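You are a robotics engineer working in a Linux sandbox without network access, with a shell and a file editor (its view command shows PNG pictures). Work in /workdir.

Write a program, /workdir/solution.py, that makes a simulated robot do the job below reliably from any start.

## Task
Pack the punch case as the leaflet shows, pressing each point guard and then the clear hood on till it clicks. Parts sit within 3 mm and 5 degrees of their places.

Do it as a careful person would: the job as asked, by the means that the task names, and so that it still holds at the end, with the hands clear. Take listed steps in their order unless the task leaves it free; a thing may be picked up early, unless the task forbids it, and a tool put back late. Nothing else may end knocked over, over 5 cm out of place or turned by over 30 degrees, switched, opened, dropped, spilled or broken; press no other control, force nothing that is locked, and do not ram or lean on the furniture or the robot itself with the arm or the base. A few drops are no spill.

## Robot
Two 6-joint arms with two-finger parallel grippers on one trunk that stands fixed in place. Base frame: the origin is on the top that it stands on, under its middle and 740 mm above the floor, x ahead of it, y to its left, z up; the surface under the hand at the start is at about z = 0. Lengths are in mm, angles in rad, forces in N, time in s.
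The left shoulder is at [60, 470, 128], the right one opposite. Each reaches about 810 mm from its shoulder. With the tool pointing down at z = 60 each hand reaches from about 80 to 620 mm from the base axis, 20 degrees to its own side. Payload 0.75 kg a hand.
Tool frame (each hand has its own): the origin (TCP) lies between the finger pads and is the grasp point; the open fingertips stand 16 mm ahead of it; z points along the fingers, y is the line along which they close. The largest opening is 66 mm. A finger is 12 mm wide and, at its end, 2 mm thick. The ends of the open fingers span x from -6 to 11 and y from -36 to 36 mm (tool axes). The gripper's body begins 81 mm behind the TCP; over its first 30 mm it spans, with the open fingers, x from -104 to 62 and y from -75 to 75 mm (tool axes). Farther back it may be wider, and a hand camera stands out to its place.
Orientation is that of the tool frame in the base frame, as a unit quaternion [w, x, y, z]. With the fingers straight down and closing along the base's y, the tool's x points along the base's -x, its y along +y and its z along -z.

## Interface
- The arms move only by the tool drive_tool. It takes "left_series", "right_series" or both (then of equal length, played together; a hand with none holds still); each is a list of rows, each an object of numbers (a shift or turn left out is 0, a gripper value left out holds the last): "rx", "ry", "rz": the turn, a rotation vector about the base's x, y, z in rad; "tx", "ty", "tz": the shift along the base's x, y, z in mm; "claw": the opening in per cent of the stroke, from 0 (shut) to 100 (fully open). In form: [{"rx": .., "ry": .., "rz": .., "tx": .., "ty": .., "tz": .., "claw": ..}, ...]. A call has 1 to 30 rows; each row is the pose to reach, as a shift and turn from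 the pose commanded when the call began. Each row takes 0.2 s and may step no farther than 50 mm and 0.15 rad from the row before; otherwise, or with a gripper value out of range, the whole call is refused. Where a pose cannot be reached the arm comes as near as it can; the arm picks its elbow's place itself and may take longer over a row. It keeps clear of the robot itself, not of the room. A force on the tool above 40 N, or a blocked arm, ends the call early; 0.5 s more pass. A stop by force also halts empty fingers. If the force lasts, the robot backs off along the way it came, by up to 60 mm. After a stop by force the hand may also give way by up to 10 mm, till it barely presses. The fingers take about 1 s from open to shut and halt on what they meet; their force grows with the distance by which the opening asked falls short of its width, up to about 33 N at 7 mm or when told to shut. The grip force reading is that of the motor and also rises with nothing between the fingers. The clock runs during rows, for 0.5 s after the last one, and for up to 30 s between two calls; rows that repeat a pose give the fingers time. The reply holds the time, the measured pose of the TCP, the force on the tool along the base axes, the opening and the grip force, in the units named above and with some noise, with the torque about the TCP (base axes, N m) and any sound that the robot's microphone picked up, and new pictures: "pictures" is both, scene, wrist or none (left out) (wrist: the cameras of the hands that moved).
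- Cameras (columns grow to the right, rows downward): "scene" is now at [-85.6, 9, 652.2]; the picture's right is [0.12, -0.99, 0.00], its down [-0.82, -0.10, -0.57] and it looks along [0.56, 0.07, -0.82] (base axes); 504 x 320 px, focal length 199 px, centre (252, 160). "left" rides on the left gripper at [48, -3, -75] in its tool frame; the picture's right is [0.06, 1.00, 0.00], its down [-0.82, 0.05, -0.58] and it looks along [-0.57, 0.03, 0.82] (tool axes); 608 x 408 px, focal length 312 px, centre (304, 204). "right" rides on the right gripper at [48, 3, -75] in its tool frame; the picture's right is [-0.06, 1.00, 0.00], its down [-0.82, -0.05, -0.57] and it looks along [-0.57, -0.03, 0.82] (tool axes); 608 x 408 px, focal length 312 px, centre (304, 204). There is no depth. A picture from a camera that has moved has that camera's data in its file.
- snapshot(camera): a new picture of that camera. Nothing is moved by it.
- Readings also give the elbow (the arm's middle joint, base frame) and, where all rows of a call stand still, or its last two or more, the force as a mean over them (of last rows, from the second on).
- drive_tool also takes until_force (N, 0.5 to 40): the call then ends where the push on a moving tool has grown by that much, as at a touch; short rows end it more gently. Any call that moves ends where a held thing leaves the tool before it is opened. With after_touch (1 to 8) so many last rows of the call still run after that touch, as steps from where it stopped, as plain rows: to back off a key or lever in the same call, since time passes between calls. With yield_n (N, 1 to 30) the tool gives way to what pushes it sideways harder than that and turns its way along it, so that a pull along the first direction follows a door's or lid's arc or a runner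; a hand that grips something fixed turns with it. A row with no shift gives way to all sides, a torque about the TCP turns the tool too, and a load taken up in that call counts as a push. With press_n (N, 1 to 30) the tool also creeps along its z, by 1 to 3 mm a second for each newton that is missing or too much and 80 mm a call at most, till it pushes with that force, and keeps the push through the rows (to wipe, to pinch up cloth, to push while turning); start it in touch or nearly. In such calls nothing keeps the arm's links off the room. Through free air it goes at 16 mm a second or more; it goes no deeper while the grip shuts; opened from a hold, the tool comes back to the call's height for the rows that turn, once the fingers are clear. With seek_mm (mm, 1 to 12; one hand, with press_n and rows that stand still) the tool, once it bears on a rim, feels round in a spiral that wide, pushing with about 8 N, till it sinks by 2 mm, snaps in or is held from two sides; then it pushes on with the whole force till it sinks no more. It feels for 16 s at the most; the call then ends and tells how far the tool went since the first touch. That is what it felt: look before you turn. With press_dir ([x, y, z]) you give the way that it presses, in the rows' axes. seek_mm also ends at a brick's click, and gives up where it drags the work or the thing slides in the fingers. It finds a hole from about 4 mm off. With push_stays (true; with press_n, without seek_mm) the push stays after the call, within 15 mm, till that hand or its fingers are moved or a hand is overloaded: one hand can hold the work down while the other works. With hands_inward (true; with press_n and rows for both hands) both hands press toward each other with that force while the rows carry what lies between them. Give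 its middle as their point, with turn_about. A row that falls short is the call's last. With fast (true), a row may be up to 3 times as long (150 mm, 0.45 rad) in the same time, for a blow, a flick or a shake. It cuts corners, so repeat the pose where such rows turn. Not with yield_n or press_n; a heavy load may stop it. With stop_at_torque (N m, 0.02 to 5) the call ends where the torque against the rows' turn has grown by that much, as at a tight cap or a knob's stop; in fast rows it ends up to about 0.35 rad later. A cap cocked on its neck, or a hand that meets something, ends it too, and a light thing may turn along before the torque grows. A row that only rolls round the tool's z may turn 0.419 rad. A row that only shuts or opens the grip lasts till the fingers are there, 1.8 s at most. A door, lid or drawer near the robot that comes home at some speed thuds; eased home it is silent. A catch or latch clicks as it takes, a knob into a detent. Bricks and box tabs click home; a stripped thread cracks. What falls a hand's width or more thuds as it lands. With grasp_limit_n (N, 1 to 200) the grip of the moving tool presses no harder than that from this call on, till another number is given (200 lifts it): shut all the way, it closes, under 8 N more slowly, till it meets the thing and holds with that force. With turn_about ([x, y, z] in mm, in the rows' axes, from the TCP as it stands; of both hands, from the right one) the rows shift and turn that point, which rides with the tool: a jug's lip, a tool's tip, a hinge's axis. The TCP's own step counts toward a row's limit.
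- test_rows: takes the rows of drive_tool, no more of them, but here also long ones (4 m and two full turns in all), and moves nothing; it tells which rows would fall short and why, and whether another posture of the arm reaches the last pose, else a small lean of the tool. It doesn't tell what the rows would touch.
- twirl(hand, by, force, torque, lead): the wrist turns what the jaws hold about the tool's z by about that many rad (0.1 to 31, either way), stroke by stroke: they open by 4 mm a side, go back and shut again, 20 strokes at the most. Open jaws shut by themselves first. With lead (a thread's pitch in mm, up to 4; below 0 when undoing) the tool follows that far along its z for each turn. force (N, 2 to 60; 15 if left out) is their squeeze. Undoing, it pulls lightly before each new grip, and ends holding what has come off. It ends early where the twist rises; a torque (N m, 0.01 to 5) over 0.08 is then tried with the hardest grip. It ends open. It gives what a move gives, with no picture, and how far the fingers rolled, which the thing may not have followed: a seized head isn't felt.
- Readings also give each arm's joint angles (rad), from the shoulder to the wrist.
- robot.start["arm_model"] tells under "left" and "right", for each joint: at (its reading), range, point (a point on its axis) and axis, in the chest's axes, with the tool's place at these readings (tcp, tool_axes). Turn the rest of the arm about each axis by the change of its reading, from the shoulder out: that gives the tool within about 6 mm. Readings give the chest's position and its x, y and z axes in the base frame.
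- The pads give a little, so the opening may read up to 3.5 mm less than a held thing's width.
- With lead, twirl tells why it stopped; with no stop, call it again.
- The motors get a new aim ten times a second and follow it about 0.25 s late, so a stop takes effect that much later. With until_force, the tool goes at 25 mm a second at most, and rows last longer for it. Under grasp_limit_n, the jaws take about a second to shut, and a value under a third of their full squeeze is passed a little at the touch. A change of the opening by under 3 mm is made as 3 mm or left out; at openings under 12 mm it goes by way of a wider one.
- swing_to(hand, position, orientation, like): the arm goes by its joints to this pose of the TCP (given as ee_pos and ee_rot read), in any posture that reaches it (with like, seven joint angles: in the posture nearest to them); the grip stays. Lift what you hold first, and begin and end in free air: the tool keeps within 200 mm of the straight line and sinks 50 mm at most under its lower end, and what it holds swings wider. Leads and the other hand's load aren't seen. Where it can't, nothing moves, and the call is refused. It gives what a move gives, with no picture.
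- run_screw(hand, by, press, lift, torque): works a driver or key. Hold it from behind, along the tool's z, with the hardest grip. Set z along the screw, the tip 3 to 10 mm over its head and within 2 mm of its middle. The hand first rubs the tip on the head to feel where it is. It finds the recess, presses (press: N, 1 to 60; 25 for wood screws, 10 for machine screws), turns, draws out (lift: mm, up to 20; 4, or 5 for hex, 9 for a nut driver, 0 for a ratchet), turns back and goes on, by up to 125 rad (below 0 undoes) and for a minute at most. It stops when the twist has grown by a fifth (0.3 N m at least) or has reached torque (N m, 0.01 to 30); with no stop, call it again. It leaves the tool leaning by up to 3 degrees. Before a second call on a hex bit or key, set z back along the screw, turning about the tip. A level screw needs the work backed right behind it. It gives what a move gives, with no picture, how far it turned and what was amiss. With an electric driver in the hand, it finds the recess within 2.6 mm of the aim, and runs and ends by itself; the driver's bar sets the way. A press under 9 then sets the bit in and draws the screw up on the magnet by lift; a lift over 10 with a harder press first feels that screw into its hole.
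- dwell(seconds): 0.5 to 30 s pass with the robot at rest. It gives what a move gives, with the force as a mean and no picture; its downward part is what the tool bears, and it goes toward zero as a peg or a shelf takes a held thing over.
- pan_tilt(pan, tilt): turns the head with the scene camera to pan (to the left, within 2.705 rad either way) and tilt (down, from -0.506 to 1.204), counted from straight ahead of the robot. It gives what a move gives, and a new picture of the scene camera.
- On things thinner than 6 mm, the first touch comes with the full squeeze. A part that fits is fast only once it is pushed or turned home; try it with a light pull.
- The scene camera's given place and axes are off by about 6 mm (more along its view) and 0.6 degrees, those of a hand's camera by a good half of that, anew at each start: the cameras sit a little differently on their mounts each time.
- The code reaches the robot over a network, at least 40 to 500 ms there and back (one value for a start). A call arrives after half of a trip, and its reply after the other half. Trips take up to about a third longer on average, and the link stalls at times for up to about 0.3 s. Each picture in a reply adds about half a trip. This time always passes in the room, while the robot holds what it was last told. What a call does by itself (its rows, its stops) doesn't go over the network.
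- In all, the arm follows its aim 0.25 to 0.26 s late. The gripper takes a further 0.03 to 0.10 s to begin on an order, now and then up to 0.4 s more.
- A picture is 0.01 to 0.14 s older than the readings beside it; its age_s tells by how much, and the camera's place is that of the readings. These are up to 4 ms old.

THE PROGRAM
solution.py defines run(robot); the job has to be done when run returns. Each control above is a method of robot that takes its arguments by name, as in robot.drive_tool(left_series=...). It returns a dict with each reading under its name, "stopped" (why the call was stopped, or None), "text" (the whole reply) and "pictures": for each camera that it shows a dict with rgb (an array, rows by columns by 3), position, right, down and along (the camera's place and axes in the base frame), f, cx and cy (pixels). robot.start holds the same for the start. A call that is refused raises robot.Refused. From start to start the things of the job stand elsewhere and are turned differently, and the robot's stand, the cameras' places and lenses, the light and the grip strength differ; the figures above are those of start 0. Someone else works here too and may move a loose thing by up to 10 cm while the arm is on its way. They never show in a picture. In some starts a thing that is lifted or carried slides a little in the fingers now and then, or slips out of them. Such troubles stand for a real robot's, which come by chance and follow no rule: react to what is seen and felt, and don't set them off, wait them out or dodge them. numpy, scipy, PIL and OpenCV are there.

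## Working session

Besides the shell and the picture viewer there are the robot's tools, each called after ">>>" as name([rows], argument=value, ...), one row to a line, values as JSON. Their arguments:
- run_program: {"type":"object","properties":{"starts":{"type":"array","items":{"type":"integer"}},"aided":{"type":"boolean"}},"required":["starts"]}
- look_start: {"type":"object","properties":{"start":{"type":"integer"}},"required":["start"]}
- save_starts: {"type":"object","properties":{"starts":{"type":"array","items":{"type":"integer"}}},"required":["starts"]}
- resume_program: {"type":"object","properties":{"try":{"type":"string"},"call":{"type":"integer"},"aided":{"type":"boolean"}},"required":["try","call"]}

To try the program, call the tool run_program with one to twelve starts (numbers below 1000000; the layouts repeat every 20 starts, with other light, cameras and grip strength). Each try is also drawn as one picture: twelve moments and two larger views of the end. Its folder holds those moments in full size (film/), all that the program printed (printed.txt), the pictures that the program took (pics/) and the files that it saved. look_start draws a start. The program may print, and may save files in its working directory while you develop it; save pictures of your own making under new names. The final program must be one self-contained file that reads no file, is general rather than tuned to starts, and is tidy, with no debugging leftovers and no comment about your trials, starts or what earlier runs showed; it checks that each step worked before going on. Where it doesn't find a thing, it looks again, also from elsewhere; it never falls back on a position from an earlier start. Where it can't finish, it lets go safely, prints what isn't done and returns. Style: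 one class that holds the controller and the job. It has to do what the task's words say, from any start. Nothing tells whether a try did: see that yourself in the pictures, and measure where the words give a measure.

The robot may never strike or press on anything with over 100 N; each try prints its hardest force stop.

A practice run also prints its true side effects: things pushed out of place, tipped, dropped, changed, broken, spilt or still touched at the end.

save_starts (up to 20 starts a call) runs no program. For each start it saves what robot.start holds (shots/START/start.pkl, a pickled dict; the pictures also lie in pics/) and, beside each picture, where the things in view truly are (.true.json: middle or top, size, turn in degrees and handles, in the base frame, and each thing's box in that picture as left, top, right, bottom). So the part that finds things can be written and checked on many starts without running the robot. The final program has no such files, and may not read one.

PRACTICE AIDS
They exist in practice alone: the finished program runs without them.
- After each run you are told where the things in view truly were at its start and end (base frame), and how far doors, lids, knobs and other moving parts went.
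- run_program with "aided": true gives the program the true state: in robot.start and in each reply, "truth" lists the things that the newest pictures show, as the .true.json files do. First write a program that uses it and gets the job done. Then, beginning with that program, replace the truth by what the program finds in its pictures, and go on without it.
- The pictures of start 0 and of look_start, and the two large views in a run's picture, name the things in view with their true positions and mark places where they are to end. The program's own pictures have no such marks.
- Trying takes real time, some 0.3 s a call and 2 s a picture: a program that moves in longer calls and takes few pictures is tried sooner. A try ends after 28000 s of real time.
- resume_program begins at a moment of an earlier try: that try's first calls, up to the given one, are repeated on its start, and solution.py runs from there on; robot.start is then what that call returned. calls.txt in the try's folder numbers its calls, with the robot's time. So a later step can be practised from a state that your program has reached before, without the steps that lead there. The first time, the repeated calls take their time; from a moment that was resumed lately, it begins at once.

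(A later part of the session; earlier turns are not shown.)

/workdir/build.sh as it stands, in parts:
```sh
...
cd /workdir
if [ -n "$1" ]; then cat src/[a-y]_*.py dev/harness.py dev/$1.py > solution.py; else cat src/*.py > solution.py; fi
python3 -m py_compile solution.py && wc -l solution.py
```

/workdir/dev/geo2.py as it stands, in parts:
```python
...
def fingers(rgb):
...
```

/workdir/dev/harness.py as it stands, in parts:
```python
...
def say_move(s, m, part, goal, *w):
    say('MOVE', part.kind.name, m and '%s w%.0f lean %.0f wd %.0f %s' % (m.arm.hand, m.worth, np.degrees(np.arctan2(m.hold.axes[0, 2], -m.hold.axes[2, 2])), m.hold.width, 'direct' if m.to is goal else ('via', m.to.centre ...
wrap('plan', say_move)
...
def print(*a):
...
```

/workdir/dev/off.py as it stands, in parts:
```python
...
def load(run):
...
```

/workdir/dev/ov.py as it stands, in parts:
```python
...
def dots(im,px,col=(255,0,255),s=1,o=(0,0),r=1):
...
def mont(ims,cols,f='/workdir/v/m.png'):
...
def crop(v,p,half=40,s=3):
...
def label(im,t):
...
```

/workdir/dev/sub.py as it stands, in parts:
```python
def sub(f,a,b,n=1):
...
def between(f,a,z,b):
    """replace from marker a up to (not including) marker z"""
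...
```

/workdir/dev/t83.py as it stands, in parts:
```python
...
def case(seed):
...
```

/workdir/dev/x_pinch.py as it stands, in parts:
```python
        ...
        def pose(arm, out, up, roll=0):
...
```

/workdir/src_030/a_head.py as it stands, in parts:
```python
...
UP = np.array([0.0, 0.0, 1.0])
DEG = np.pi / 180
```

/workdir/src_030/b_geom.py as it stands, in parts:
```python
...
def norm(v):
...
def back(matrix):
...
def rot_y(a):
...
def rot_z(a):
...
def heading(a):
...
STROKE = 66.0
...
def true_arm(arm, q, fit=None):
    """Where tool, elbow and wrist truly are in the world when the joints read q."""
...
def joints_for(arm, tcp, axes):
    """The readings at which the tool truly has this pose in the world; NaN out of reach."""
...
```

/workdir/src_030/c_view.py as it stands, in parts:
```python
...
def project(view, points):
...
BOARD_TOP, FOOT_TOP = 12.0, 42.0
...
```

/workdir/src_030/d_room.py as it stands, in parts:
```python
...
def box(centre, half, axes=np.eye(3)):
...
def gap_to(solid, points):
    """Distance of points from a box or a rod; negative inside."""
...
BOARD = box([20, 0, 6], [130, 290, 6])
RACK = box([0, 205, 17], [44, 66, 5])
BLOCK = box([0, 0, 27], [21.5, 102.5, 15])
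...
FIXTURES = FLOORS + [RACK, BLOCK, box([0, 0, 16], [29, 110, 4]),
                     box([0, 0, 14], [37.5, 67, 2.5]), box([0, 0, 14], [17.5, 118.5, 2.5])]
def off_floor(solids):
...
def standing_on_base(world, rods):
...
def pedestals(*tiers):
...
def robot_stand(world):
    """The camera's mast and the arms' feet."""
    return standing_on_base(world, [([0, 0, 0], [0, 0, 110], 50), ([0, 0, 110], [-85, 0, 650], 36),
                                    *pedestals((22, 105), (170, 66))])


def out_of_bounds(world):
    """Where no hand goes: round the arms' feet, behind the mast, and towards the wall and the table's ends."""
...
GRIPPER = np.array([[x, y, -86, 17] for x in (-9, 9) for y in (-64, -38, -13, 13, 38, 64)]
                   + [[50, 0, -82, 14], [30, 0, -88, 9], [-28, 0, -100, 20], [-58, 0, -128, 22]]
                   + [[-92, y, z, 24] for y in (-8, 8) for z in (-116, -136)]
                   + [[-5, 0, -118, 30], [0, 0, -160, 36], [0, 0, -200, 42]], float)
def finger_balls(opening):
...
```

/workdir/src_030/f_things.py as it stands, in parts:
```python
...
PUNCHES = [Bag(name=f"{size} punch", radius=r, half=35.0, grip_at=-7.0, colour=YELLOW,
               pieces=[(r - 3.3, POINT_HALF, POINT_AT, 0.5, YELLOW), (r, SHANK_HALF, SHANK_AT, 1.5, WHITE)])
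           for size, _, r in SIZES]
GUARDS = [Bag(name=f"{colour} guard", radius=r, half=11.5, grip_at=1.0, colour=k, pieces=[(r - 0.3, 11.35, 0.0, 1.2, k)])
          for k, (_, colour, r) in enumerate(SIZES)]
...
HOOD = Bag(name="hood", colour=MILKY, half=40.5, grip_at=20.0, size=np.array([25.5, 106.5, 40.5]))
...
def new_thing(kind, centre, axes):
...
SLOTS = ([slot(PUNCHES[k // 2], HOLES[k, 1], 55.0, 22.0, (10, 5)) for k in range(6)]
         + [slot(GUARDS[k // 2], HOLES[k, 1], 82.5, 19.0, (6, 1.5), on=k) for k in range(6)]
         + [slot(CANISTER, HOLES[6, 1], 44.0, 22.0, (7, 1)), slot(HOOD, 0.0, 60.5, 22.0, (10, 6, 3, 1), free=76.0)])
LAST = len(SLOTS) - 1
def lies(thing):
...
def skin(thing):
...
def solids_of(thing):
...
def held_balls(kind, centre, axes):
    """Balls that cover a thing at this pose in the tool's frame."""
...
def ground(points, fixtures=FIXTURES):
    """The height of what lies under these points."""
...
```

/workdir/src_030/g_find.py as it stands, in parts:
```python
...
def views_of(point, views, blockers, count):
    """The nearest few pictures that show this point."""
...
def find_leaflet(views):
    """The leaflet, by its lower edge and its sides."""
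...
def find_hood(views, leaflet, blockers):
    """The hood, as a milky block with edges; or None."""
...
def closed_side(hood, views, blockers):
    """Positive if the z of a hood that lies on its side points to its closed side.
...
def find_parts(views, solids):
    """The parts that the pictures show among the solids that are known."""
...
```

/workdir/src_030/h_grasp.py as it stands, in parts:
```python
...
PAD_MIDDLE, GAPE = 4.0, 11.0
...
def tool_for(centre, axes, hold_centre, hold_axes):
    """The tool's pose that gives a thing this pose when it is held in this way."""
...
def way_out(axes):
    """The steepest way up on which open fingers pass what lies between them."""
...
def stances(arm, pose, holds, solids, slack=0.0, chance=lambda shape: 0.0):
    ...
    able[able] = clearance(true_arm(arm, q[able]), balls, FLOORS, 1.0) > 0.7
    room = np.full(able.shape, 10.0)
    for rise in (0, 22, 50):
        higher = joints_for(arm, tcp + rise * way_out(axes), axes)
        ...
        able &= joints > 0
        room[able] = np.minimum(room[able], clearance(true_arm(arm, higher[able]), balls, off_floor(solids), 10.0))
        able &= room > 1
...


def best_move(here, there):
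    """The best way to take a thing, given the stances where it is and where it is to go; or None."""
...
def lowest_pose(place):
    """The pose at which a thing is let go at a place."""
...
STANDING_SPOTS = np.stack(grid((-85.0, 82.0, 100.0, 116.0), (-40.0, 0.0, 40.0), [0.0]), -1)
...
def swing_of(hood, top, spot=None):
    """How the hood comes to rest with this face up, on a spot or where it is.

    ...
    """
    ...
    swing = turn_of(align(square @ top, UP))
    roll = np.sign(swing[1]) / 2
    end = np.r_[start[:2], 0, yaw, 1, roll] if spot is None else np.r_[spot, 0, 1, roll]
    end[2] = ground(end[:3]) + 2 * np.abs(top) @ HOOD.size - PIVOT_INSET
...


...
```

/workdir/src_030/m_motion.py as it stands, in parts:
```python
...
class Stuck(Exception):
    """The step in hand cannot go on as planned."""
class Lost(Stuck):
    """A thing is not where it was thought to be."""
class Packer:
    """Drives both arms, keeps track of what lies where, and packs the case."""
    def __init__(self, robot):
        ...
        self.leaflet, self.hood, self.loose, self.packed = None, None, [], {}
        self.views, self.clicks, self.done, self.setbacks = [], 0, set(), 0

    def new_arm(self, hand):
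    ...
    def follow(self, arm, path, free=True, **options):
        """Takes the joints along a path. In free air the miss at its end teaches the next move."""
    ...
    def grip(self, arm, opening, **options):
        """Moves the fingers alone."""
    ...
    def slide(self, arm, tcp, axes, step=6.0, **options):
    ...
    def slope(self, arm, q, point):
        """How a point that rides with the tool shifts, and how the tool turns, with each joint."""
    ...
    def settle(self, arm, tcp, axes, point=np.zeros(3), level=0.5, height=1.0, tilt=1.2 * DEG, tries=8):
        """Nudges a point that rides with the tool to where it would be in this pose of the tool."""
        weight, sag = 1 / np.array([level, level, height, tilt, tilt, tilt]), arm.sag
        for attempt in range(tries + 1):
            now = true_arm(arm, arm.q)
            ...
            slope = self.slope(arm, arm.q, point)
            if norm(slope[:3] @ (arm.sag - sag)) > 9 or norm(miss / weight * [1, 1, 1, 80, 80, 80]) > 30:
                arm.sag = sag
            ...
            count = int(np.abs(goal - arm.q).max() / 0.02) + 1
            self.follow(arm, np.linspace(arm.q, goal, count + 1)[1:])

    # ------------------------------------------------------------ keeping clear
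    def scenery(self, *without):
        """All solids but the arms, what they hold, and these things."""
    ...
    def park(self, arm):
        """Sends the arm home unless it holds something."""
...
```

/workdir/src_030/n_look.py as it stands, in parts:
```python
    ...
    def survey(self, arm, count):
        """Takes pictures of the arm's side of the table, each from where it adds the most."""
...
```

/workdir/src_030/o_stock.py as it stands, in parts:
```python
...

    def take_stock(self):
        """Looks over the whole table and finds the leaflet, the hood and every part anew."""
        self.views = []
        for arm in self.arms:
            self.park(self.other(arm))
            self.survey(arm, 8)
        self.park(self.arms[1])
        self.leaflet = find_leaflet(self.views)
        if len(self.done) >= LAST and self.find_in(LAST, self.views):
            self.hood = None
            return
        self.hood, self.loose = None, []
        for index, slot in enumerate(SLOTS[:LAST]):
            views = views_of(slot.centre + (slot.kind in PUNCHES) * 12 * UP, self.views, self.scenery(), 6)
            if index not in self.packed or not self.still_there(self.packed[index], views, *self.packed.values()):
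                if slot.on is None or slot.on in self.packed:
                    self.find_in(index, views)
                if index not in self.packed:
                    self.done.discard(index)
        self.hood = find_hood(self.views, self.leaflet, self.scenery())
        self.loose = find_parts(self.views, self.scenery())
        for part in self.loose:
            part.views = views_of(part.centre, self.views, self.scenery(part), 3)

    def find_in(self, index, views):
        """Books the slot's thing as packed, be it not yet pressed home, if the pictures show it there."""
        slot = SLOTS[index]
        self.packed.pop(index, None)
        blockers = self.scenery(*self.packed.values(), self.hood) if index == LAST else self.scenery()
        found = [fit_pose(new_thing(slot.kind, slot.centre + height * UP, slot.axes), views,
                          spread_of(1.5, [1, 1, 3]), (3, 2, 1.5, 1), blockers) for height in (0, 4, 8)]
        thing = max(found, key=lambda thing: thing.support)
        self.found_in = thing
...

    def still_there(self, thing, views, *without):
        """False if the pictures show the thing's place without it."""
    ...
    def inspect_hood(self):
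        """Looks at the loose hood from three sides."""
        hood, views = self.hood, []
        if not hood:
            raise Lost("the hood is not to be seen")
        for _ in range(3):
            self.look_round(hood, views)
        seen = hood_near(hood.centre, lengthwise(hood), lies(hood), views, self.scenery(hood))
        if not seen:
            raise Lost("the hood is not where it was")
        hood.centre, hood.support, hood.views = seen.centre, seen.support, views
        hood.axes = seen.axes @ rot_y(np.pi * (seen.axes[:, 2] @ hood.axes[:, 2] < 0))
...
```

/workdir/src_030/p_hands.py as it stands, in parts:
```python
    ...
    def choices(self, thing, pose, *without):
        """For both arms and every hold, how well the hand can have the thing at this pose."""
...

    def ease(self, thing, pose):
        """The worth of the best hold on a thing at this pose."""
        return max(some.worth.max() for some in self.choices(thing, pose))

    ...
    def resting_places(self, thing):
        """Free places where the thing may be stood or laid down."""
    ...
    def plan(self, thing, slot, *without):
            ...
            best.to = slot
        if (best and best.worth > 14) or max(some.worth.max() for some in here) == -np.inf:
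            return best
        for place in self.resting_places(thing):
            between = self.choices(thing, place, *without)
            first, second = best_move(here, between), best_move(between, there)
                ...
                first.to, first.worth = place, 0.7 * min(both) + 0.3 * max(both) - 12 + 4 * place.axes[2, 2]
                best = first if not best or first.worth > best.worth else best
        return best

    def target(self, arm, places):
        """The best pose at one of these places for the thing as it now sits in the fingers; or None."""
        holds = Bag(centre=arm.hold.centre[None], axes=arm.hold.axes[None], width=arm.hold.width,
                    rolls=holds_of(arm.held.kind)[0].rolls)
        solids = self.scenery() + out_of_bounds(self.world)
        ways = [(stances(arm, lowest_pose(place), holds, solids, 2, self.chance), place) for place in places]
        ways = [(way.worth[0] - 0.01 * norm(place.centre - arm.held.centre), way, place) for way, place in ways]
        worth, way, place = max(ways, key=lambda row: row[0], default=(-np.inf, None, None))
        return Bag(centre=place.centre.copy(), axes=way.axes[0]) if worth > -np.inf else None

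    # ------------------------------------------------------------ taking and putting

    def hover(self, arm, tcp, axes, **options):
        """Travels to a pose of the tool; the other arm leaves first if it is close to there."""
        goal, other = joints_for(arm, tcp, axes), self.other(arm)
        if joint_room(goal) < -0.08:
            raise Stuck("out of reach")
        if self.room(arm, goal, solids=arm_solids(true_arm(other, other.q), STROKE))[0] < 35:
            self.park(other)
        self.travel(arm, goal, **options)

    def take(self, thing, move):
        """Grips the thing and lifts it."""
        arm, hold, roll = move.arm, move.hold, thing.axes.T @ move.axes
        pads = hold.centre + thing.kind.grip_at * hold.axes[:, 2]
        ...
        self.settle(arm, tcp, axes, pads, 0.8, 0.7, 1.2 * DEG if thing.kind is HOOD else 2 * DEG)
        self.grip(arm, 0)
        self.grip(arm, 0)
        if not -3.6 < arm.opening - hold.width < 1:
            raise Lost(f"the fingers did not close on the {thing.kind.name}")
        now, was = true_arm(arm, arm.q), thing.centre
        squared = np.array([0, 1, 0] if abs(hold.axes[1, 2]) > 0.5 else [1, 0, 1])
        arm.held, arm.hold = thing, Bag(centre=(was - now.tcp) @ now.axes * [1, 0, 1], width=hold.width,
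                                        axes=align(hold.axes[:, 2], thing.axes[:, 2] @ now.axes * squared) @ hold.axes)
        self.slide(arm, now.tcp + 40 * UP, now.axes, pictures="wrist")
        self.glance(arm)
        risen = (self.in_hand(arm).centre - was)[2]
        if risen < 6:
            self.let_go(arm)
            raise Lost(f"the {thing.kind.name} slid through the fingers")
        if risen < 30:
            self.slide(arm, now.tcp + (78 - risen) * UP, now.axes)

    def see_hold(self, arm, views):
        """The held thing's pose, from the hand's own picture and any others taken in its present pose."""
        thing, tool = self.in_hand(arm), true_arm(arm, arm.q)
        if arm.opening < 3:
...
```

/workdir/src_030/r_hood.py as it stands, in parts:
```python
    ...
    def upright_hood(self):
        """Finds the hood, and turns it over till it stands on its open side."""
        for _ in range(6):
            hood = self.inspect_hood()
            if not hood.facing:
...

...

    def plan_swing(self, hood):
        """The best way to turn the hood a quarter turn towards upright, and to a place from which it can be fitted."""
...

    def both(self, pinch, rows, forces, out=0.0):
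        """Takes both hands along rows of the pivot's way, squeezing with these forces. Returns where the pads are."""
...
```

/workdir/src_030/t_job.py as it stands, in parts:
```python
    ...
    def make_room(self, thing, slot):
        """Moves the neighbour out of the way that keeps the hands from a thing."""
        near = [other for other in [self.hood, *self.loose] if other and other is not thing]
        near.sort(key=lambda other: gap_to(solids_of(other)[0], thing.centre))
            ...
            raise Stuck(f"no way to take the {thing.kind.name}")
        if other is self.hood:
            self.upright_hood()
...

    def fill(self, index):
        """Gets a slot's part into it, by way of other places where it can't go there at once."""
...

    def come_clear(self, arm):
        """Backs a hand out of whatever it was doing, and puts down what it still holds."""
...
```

```bash
cd /workdir && grep " view " runs/030_start27/trace.txt | awk '$1>=845 && $1<=854 {printf "%s ",$1}'; echo; grep " view " runs/030_start37/trace.txt | awk '$1>=514 && $1<=524 {printf "%s ",$1}'; cat > dev/t85.py <<'E'
from t72 import *
from ov import *
ims=[]
for run,lo,hi,c,yaw in (('030_start27',846,854,[133.17,118.23,36.47],-7.6),('030_start37',515,524,[124.1,78.06,36.67],4.3)):
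    R=load(run);h=new_thing(HOOD,c,rot_z(yaw*DEG)@rot_y(np.pi/2))
    V=[v for v in R.shots if lo<=v.n<=hi]
    for v in V[-6:]:
        s=closed_side(h,[v],off_floor(FIXTURES)+[s for k in range(13) for s in solids_of(new_thing(SLOTS[k].kind,SLOTS[k].centre,np.eye(3)))])
        im,o=crop(v,h.centre,150,2);dots(im,project(v,(h.centre+40*h.axes[:,2])[None]),(255,0,0),2,o,3)
        ims.append(label(im,'%d vote %.1f eye %s'%(v.n,s,(v.at-h.centre).round())))
mont(ims[:6],3,'/workdir/v/m.png');mont(ims[6:],3,'/workdir/v/m2.png')
E
cd dev; python3 t85.py
```

```text
846 848 849 852 853 854 
514 516 518 519 521 522 524 
```

View /workdir/v/m.png

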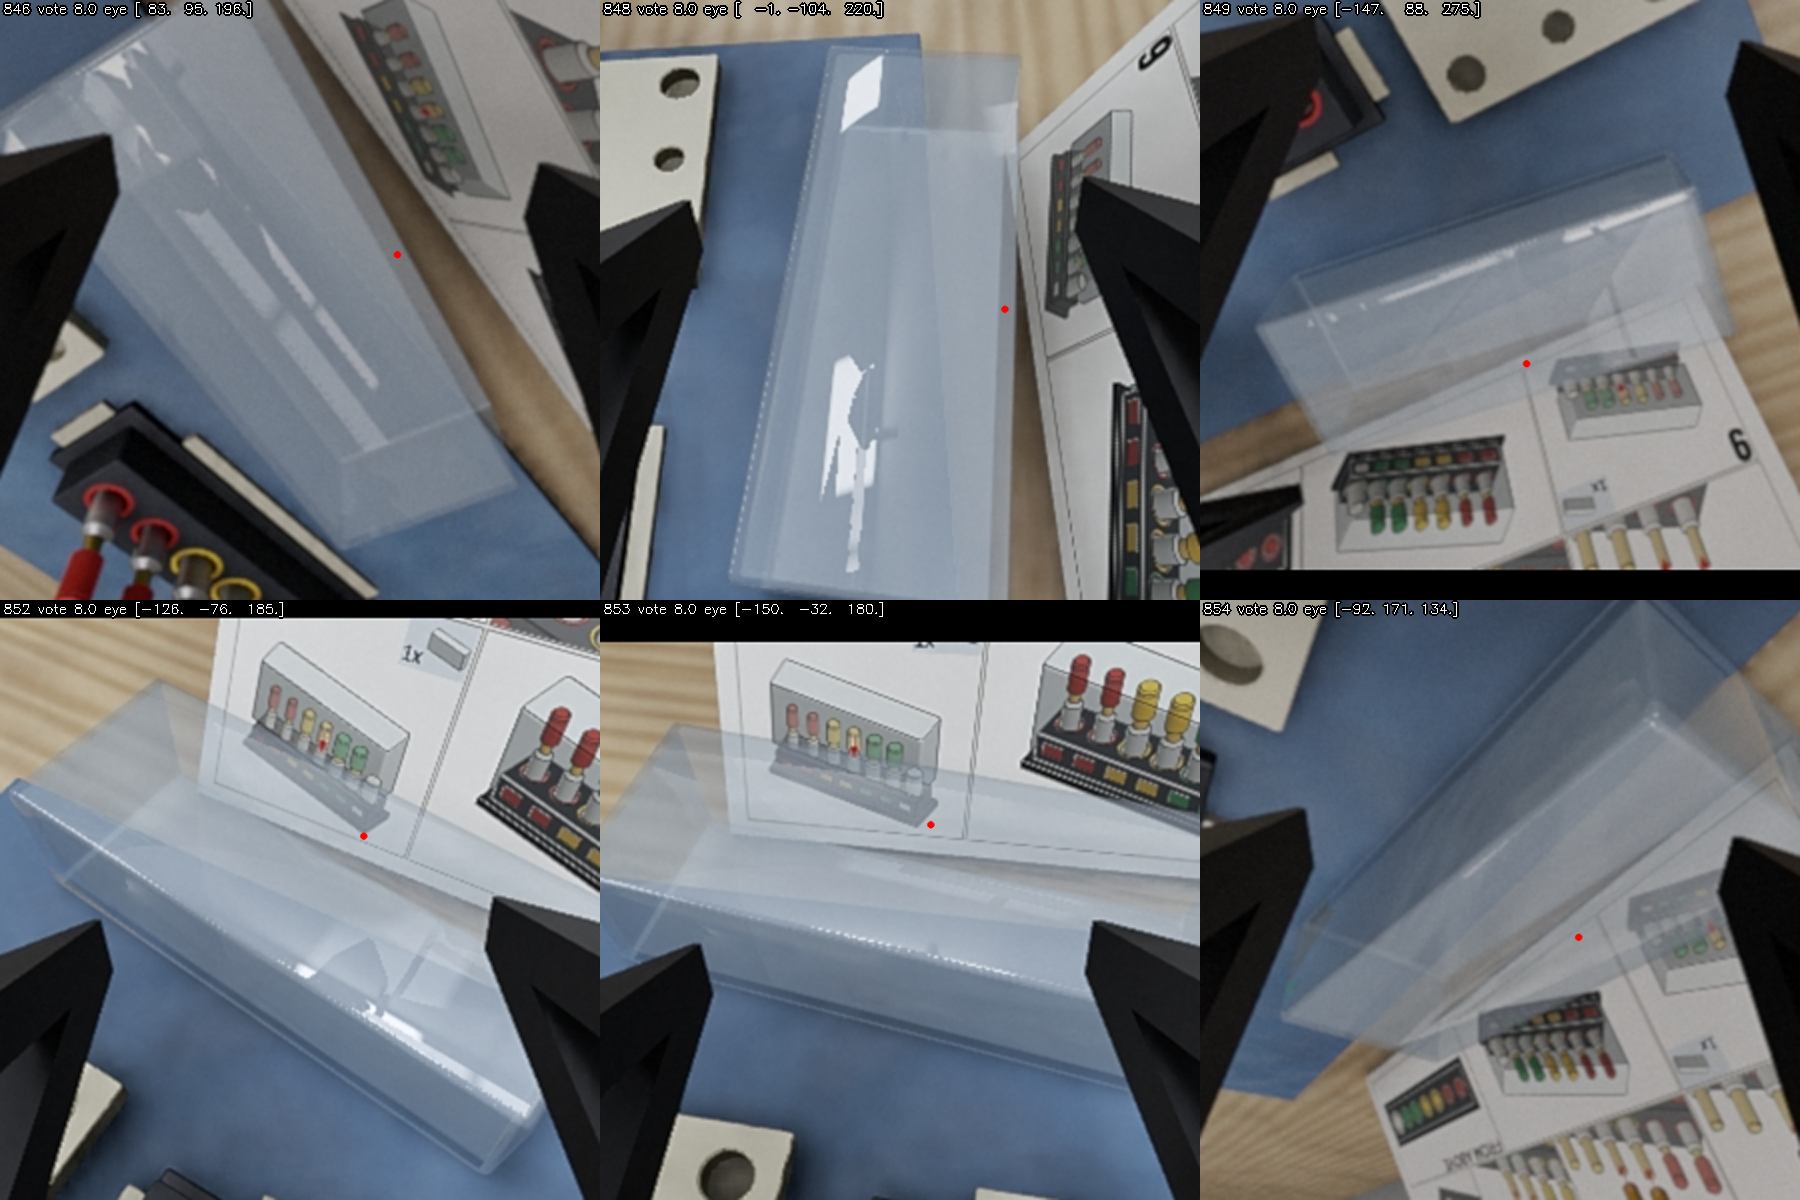

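View /workdir/v/m2.png

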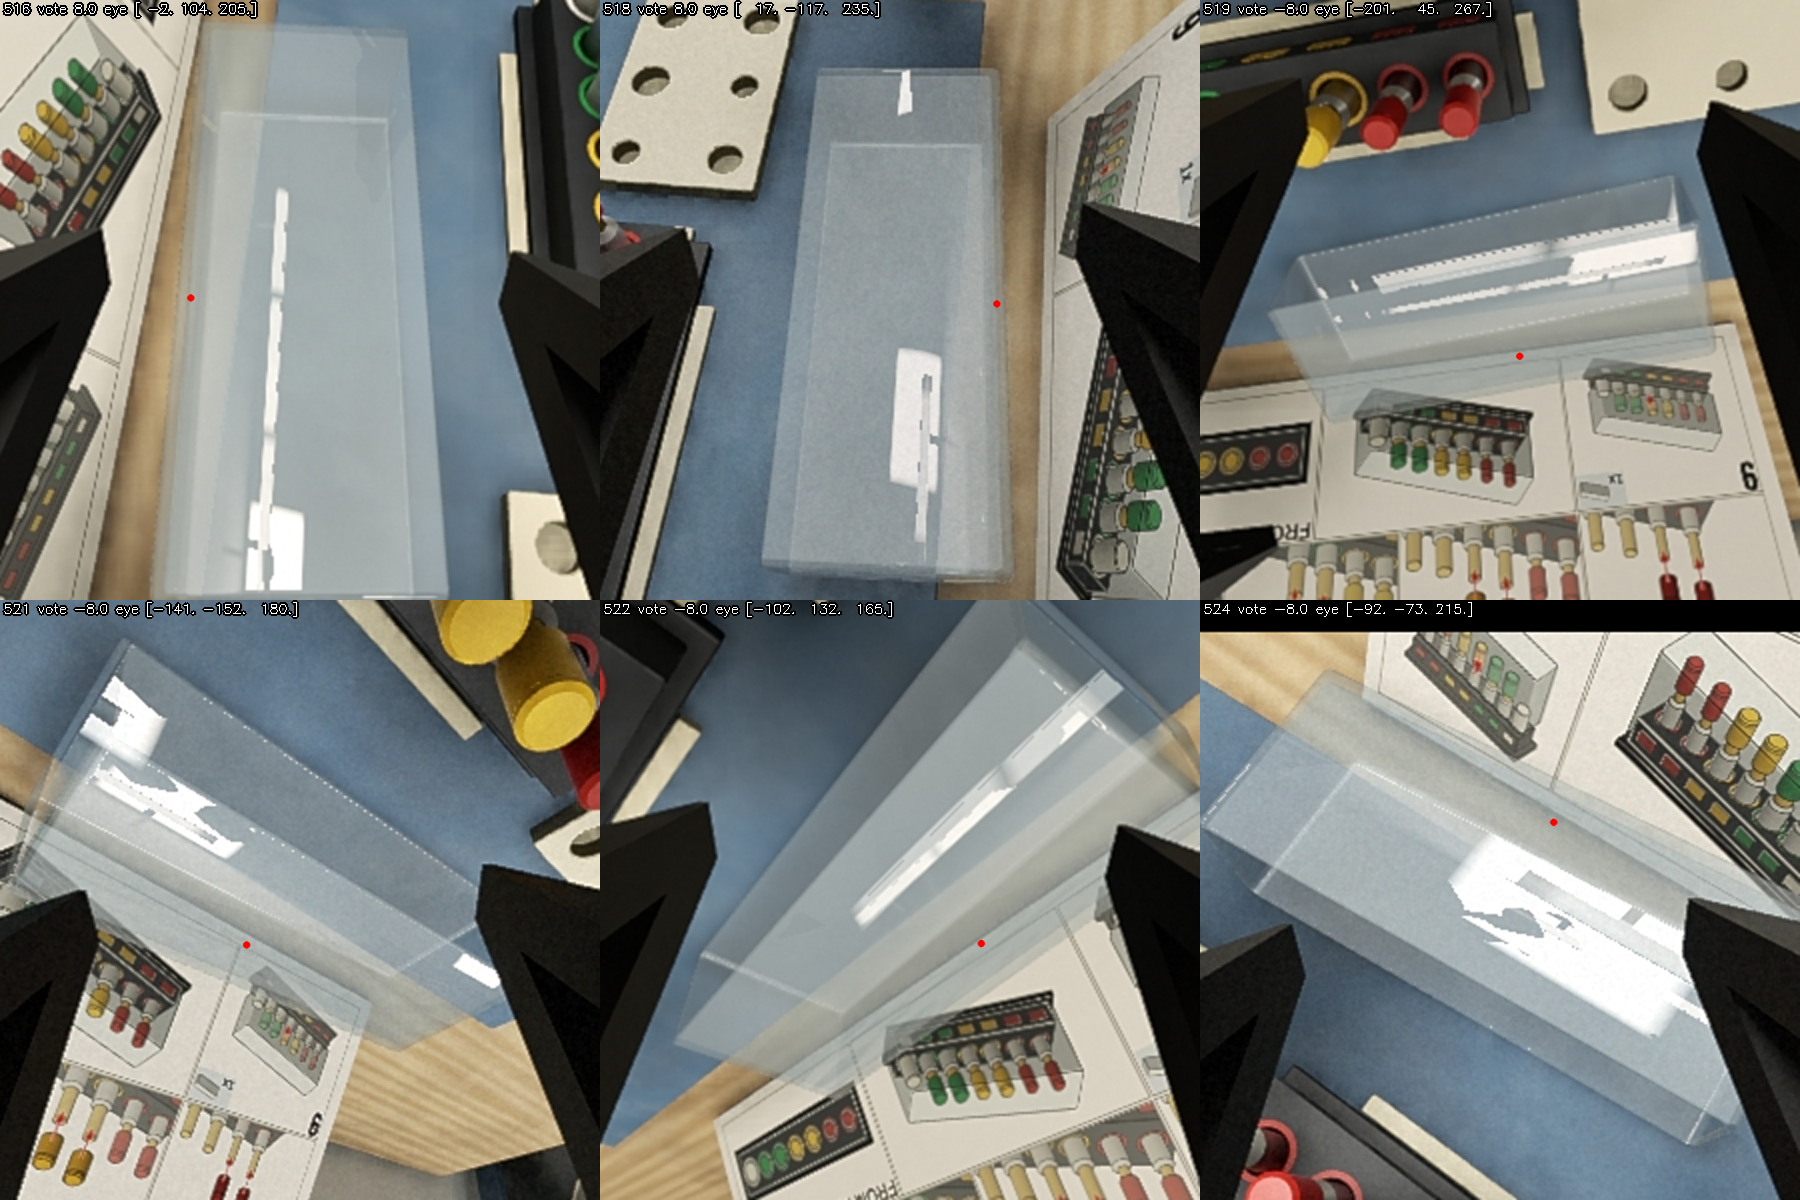

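```bash
cd /workdir && cat > dev/t86.py <<'E'
from t72 import *
from ov import *
R=load('030_start27')
p=Packer.__new__(Packer);p.world=R.world;p.arms=R.arms
for a in p.arms:a.world=R.world;a.held=None
p.hood=None;p.loose=[];p.packed={k:new_thing(SLOTS[k].kind,SLOTS[k].centre,np.eye(3)) for k in range(13)}
_hn=hood_near
def hood_near(c,yaw,lying,views,bl):
    r=_hn(c,yaw,lying,views,bl);print('   try',c,round(yaw/DEG),lying,r and (r.centre,r.support));return r
import off;off.hood_near=hood_near
for n in (672,714,748,775):
    V=[v for v in R.shots if v.n<=n][-16:];p.leaflet=find_leaflet(V);print(n)
    h=find_hood(V,p.leaflet,p.scenery())
    t=time.time();r=_hn(np.array([133.3,118.2,36.5]),-7.6*DEG,True,V,p.scenery());print(' direct',r and (r.centre,r.support),time.time()-t)
E
cd dev; python3 t86.py
```

```text
672
   try [ 93.  121.   40.5] -4 False None
   try [87.  52.  40.5] -4 False None
   try [120.  118.   25.5] -4 True (array([134.53, 119.53,  37.73]), np.float64(0.8714710600546764))
   try [117.   49.   25.5] 0 True (array([134.55, 119.7 ,  37.73]), np.float64(0.928812809629343))
 direct (array([134.52, 119.55,  37.72]), np.float64(0.8722660532919726)) 1.6984727382659912
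714
   try [114.  124.   40.5] -6 False None
   try [180.  142.   40.5] 56 False None
   try [120.  118.   25.5] -8 True (array([133.5 , 118.67,  37.17]), np.float64(1.048345281857248))
   try [162.  127.   25.5] 42 True None
 direct (array([133.55, 119.22,  37.31]), np.float64(1.0305185399819419)) 1.6099669933319092
748
   try [117.  118.   40.5] -16 False None
   try [99.  49.  40.5] -14 False None
   try [111.  118.   25.5] 0 True None
   try [162.   94.   25.5] -58 True None
 direct None 0.01584482192993164
775
   try [120.  118.   40.5] -14 False (array([119.93, 118.94,  52.62]), np.float64(0.5976321855449712))
   try [129.  118.   25.5] -8 True (array([133.73, 118.55,  36.87]), np.float64(1.0810862524167042))
   try [195.  163.   25.5] 74 True None
 direct (array([133.72, 118.45,  36.87]), np.float64(1.085855856770113)) 1.6797044277191162
```

```bash
cd /workdir && cat > /tmp/e1.py <<'E'
import sys; sys.path.insert(0,'/workdir/dev')
from sub import *
sub('src/d_room.py','''    return standing_on_base(world, [([0, 0, 0], [0, 0, 110], 50), ([0, 0, 110], [-85, 0, 650], 36),
                                    *pedestals((22, 105), (170, 66))])''',
'''    return standing_on_base(world, [([0, 0, 0], [0, 0, 64], 52), ([0, 0, 0], [0, 0, 108], 38),
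                                    ([0, 0, 108], [-85, 0, 650], 33), *pedestals((22, 105), (170, 66))])''')
sub('src/d_room.py','''RACK = box(''','''BOARD_SIDES = box(BOARD.centre, BOARD.half + [2, 2, 0])
RACK = box(''')
sub('src/h_grasp.py','''    room = np.full(able.shape, 10.0)
''','''    room, solids = np.full(able.shape, 10.0), off_floor(solids) + [BOARD_SIDES] * bool(ground(pose.centre) == 0)
''')
sub('src/h_grasp.py',"balls, off_floor(solids), 10.0))","balls, solids, 10.0))")
sub('src/h_grasp.py',"    roll = np.sign(swing[1]) / 2\n","    roll = np.round(swing[1] / (np.pi / 2)) / 2\n")

between('src/o_stock.py','    def take_stock(self):','    def find_in(','''    def take_stock(self):
        """Looks over the whole table and finds the leaflet, the hood and every part anew."""
        self.views = []
        for arm in self.arms:
            self.park(self.other(arm))
            self.survey(arm, 8)
        self.park(self.arms[1])
        shift = (self.arms[0].fit[9:12] + self.arms[1].fit[9:12]) * [0.5, 0.5, 0]
        for place in (self.world.origin, *(arm.fit[9:12] for arm in self.arms)):
            place -= shift
        self.leaflet, last_seen, self.hood, self.loose = find_leaflet(self.views), self.hood, None, []
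        self.packed.pop(LAST, None)
        hood = find_hood(self.views, self.leaflet, self.scenery())
        if self.hood_put_on and not (hood and norm(hood.centre[:2]) > 30):
            self.packed[LAST] = new_thing(HOOD, SLOTS[LAST].centre, np.eye(3))
            return
        self.hood, self.hood_put_on = hood or last_seen, False
        if not self.hood:
            raise Lost("the hood is not to be seen")
        for index, slot in enumerate(SLOTS[:LAST]):
            views = views_of(slot.centre + (slot.kind in PUNCHES) * 12 * UP, self.views, self.scenery(), 6)
            if index not in self.packed or not self.still_there(self.packed[index], views, *self.packed.values()):
                if slot.on is None or slot.on in self.packed:
                    self.find_in(index, views)
                if index not in self.packed:
                    self.done.discard(index)
        wanted = [slot.kind for index, slot in enumerate(SLOTS) if index not in self.packed]
        self.loose = [part for part in find_parts(self.views, self.scenery()) if part.support > 0.65 or part.kind in wanted]
        for part in self.loose:
            part.views = views_of(part.centre, self.views, self.scenery(part), 3)

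''')
sub('src/o_stock.py','''        if not hood:
            raise Lost("the hood is not to be seen")
        for _ in range(3):''','''        for _ in range(3):''')
sub('src/o_stock.py','''        if not seen:
            raise Lost("the hood is not where''','''        if not seen:
            self.hood = None
            raise Lost("the hood is not where''')
sub('src/m_motion.py','''        self.views, self.clicks, self.done, self.setbacks = [], 0, set(), 0
''','''        self.views, self.clicks, self.done, self.setbacks, self.hood_put_on = [], 0, set(), 0, False
''')

sub('src/p_hands.py','''        if (best and best.worth > 14) or max(some.worth.max() for some in here) == -np.inf:
            return best
        for place in self.resting_places(thing):
''','''        if best and best.worth > 14:
            return best
        for place in self.resting_places(thing) if best_move(here, here) else ():
''')
sub('src/p_hands.py','''                best = first if not best or first.worth > best.worth else best
        return best
''','''                best = first if not best or first.worth > best.worth else best
        return best or (self.plan_shift(thing, *without) if thing.kind in GUARDS and lies(thing) else None)

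    def plan_shift(self, guard, *without):
        """A grip at any angle on a lying guard, and a short low way to where a proper hold reaches it; or None."""
        span = np.hypot(guard.kind.radius, guard.kind.half)
        ball = new_thing(Bag(radius=span, half=STROKE, grip_at=0.0), guard.centre, np.eye(3))
        here = self.choices(ball, ball, guard, *without)
        move, ways = best_move(here, here), []
        if not move:
            return None
        tcp, axes = tool_for(ball.centre, move.axes, move.hold.centre, move.hold.axes)
        balls = np.vstack([finger_balls(2 * span + GAPE), GRIPPER, [*move.hold.centre, span]])
        solids, around = off_floor(self.scenery(guard, *without)) + out_of_bounds(self.world), heading(np.arange(12) * np.pi / 6)
        for shift in np.vstack([distance * around for distance in (35, 70, 110, 160)]):
            floor = ground(guard.centre + shift + (span + 14) * around)
            shift[2] = floor[0] + guard.kind.radius - guard.centre[2]
            corners = np.array([18 * UP, shift * [1, 1, 0] + 18 * UP, shift])
            path = np.vstack([np.linspace(a, b, 12) for a, b in zip([0 * UP, *corners], [*corners, shift + 50 * way_out(axes)])])
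            room = self.room(move.arm, joints_for(move.arm, tcp + path, axes), balls, solids)
            if np.ptp(floor) == 0 and floor[0] <= BOARD_TOP and room.min() > min(room[0], 5) - 1:
                poses = [Bag(centre=guard.centre + shift, axes=rot_z(a * DEG) @ guard.axes) for a in (-40, 0, 40)]
                ways.append((min(self.ease(guard, pose, *without) for pose in poses) - 0.03 * norm(shift), corners))
        worth, move.corners = max(ways, key=lambda way: way[0], default=(-np.inf, None))
        move.to, move.axes, move.hold.axes = None, guard.axes, axes.T @ guard.axes
        return move if worth > -np.inf else None
''')
sub('src/p_hands.py','''    def ease(self, thing, pose):''','''    def ease(self, thing, pose, *without):''')
sub('src/p_hands.py','''for some in self.choices(thing, pose))''','''for some in self.choices(thing, pose, *without))''')
sub('src/p_hands.py','''    def take(self, thing, move):
        """Grips the thing and lifts it."""
''','''    def close_on(self, thing, move):
        """Looks at the thing once more from above, lowers the open fingers round it, and shuts them."""
''')
sub('src/p_hands.py','''        self.grip(arm, 0)
        self.grip(arm, 0)
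        if not -3.6''','''        self.grip(arm, 0)
        self.grip(arm, 0)

    def shift(self, guard, move):
        """Moves a lying guard a short way, low over the ground, however it turns between the fingers."""
        arm = move.arm
        self.close_on(guard, move)
        if arm.opening < guard.kind.radius:
            raise Lost(f"the fingers did not close on the {guard.kind.name}")
        now, arm.held, arm.hold = true_arm(arm, arm.q), guard, move.hold
        for corner in move.corners + 2 * UP:
            self.slide(arm, now.tcp + corner, now.axes)
        self.lower(arm, true_arm(arm, arm.q).tcp[2] - now.tcp[2] - move.corners[-1, 2])
        self.let_go(arm)

    def take(self, thing, move):
        """Grips the thing and lifts it."""
        arm, hold = move.arm, move.hold
        self.close_on(thing, move)
        if not -3.6''')

between('src/t_job.py','''        near = [other for other in [self.hood''','''        if other is self.hood:''','''        near = sorted((other for other in [self.hood, *self.loose] if other is not thing),
                      key=lambda other: gap_to(solids_of(other)[0], thing.centre))[:3]
        if not self.plan(thing, slot, *near):
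            raise Stuck(f"no way to take the {thing.kind.name}")
        other = next((other for other in near if self.plan(thing, slot, other)), near[0])
''')
between('src/t_job.py','''    def fill(self, index):''','''    def come_clear(''','''    def fetch(self, index):
        """Gets a slot's thing into it, by way of other places where it can't go there at once."""
        slot = SLOTS[index]
        for _ in range(7):
            thing = self.upright_hood() if index == LAST else self.next_part(slot.kind)
            move = self.plan(thing, slot)
            if not move:
                self.make_room(thing, slot)
            elif not move.to:
                self.shift(thing, move)
            elif move.to is not slot:
                self.take(thing, move)
                self.set_down(move.arm, move.to)
            else:
                self.take(thing, move)
                self.clicks = 0
                self.insert(move.arm, slot)
                self.packed[index], self.loose = thing, [other for other in self.loose if other is not thing]
                if index == LAST:
                    self.hood, self.hood_put_on = None, True
                return
        raise Stuck(f"no way to get the {slot.kind.name} to its place")

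    def fill(self, index):
        """Puts a slot's thing in, presses it home, and sees that it sits right."""
        slot = SLOTS[index]
        if index not in self.packed:
            self.fetch(index)
        for attempt in range(3):
            if index == LAST and not self.clicks:
                self.level_hood(slot)
            proud = (self.check(index).centre - slot.centre)[2]
            if proud < 2 and (self.clicks or not slot.snaps or (attempt == 2 and proud < 0.3)):
                self.clicks = 0
                return self.done.add(index)
            if attempt < 2:
                self.press(self.packed[index], slot)
        raise Stuck(f"the {slot.kind.name} does not go home")

''')

between('src/r_hood.py','''    def plan_swing(self, hood):''','''    def both(''','''    def swings(self, hood, top, spots):
        """The ways to bring this face of the hood to the top and the hood to one of the spots, with their worth."""
        solids, plans = self.scenery(hood) + out_of_bounds(self.world), []
        fitted = self.choices(hood, lowest_pose(SLOTS[LAST]))
        for spot in spots:
            swing = swing_of(hood, top, spot)
            rows, balls = np.vstack(swing.legs), held_balls(HOOD, -swing.pivot, np.eye(3))
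            middles = rows[:, None, :3] + balls[:, :3] @ back(swing.axes(rows))
            room = np.min([gap_to(solid, middles) - balls[:, 3] for solid in off_floor(solids)], (0, 2))
            if room.min() < -4 or room[rows[:, 4] == 1].min() < 4 or np.ptp(ground(middles[-1])) > 0:
                continue
            worth, swing.pinch = self.best_pinch(swing, solids)
            if swing.pinch:
                standing = Bag(centre=rows[-1, :3] * [1, 1, 0] + (ground(rows[-1, :3]) + HOOD.half) * UP, axes=rot_z(rows[-1, 3]))
                onward = best_move(self.choices(hood, standing), fitted)
                worth += 0.4 * (min(onward.worth, 25) if onward else -20) - 0.01 * norm(rows[-1, :2] - rows[0, :2])
                plans.append((worth + 0.6 * min(room[-1], 30), swing))
        return plans

    def plan_swing(self, hood):
        """The best quarter turn of the hood towards upright; where there is no room for one, a move to a better spot."""
        tops, anywhere = [UP] if lies(hood) else np.array([[1.0, 0, 0], [-1.0, 0, 0]]), (None, *STANDING_SPOTS)
        elsewhere = STANDING_SPOTS[norm((STANDING_SPOTS - hood.centre)[:, :2]) > 30]
        plans = ([plan for top in tops for plan in self.swings(hood, top, anywhere)]
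                 or self.swings(hood, np.round(hood.axes[2]), elsewhere)
                 or (lies(hood) and self.swings(hood, -UP, anywhere)))
        if not plans:
            raise Stuck("no room to take the hood by its ends")
        return max(plans, key=lambda plan: plan[0])[1]

''')
sub('src/r_hood.py',"for _ in range(6):\n            hood = self.inspect_hood()","for _ in range(7):\n            hood = self.inspect_hood()")
sub('src/m_motion.py','''            self.follow(arm, np.linspace(arm.q, goal, count + 1)[1:])
''','''            meant, start = slope[:3] @ (goal - arm.q), arm.q
            self.follow(arm, np.linspace(arm.q, goal, count + 1)[1:])
            held_off = norm(meant) > 4 and meant @ slope[:3] @ (arm.q - start) < 0.15 * meant @ meant
''')
sub('src/m_motion.py','''        weight, sag = 1 / np.array([level, level, height, tilt, tilt, tilt]), arm.sag
''','''        weight, sag, held_off = 1 / np.array([level, level, height, tilt, tilt, tilt]), arm.sag, False
''')
sub('src/m_motion.py','''            if norm(slope[:3] @ (arm.sag - sag)) > 9 or''','''            if held_off or norm(slope[:3] @ (arm.sag - sag)) > 9 or''')
sub('dev/harness.py',"'direct' if m.to is goal else (","'direct' if m.to is goal else ('shift', m.corners[-1]) if not m.to else (")
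E
python3 /tmp/e1.py && cat > dev/t87.py <<'E'
from t83 import *
bad=0;t0=time.time();N=range(int(sys.argv[1]),int(sys.argv[2]))
for seed in N:
    p,t,slot=case(seed);e=p.ease(t,t)
    if e==-np.inf:
        t1=time.time();m=p.plan(t,slot);m2=m or p.plan(t,slot,p.hood)
        bad+=not m2;print(seed,p.world.origin[:2],t.kind.name,t.centre,'yaw %.0f'%(np.degrees(np.arctan2(t.axes[1,2],t.axes[0,2]))%180),'edge %.1f'%gap_to(BOARD,skin(t)).min(),
          m and ('shift w%.0f'%(m.worth/2),m.corners[-1]),'' if m else ('no hood:',m2 and (bool(m2.to),round(m2.worth))),'%.1fs'%(time.time()-t1))
print(bad,len(N),time.time()-t0)
E
cd dev && python3 t87.py 0 400
```

```text
12 [190. -40.] red guard [-133.44  108.66    7.  ] yaw 54 edge 11.0 ('shift w13', array([ 60.62, -35.  ,  12.  ]))  3.1s
22 [290. -40.] red guard [164.16 107.31   7.  ] yaw 177 edge 2.3 None ('no hood:', (True, 13)) 6.4s
26 [340.  10.] yellow guard [ 163.49 -275.75    8.5 ] yaw 73 edge 2.2 ('shift w13', array([ 30.31, -17.5 ,   0.  ]))  4.0s
35 [190.  10.] red guard [-154.66 -333.4     7.  ] yaw 10 edge 49.0 ('shift w16', array([35.,  0.,  0.]))  2.9s
42 [190.  10.] yellow guard [-133.62   54.68    8.5 ] yaw 47 edge 9.6 ('shift w13', array([-17.5 ,  30.31,   0.  ]))  2.0s
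46 [190. -40.] green guard [ 165.51 -102.1    10.  ] yaw 162 edge 1.6 None ('no hood:', (True, 12)) 5.7s
68 [290.  60.] yellow guard [-121.68 -159.35    8.5 ] yaw 77 edge 1.1 ('shift w10', array([-35.,   0.,   0.]))  5.0s
71 [340.  10.] red guard [167.97 -92.37   7.  ] yaw 117 edge 6.8 None ('no hood:', (False, 20)) 2.8s
89 [340.  10.] yellow guard [  30.56 -305.5     8.5 ] yaw 147 edge 2.2 ('shift w15', array([-17.5 , -30.31,   0.  ]))  5.9s
95 [290.  60.] yellow guard [-122.62 -181.31    8.5 ] yaw 78 edge 1.9 ('shift w12', array([-35.,   0.,   0.]))  4.9s
100 [290. -40.] green guard [-127.4  -219.09   10.  ] yaw 56 edge 2.7 ('shift w16', array([-30.31,  17.5 ,   0.  ]))  4.5s
106 [190. -40.] green guard [ -14.66 -308.99   10.  ] yaw 30 edge 4.9 ('shift w14', array([ 30.31, -17.5 ,   0.  ]))  3.7s
152 [290. -40.] red guard [161.82  50.6    7.  ] yaw 81 edge 3.1 None ('no hood:', None) 1.6s
163 [290.  60.] green guard [ 51.84 -91.72  22.  ] yaw 115 edge 0.0 ('shift w14', array([ -0., -70.,   0.]))  2.2s
190 [290.  10.] yellow guard [168.12 -32.59   8.5 ] yaw 108 edge 6.7 None ('no hood:', (True, 10)) 6.6s
199 [290.  60.] yellow guard [170.15  57.56   8.5 ] yaw 79 edge 9.6 None ('no hood:', (True, 14)) 7.5s
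204 [290. -40.] yellow guard [160.13  -5.79   8.5 ] yaw 89 edge 1.6 None ('no hood:', (True, 7)) 6.6s
233 [190.  10.] red guard [   4.33 -303.37    7.  ] yaw 164 edge 3.7 ('shift w12', array([ 17.5 , -30.31,   0.  ]))  3.8s
238 [190. -40.] yellow guard [ -78.47 -310.52    8.5 ] yaw 19 edge 8.8 None ('no hood:', None) 1.9s
258 [190. -40.] red guard [-124.13 -217.16    7.  ] yaw 120 edge 2.3 ('shift w12', array([-17.5 ,  30.31,   0.  ]))  2.5s
313 [290.  10.] yellow guard [169.36 105.48   8.5 ] yaw 78 edge 8.9 None ('no hood:', (True, 13)) 6.9s
314 [290.  60.] green guard [-125.84  -64.03   10.  ] yaw 114 edge 2.0 ('shift w15', array([-35.  , -60.62,   0.  ]))  2.0s
320 [290.  10.] green guard [166.49  25.92  10.  ] yaw 65 edge 2.6 None ('no hood:', (False, 21)) 2.6s
327 [290.  60.] yellow guard [166.16 -36.25   8.5 ] yaw 2 edge 4.3 None ('no hood:', (True, 12)) 6.5s
362 [290. -40.] red guard [-147.64 -328.88    7.  ] yaw 104 edge 42.7 ('shift w11', array([35.,  0.,  0.]))  3.3s
373 [190. -40.] green guard [-138.05 -296.99   10.  ] yaw 38 edge 14.9 ('shift w6', array([95.26, 55.  , 12.  ]))  1.7s
385 [340.  10.] red guard [  55.25 -305.42    7.  ] yaw 56 edge 2.1 ('shift w14', array([-17.5 , -30.31,   0.  ]))  5.3s
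399 [340.  10.] yellow guard [-126.69   93.7     8.5 ] yaw 116 edge 4.2 ('shift w16', array([-17.5 ,  30.31,   0.  ]))  4.3s
2 400 141.67510795593262
```

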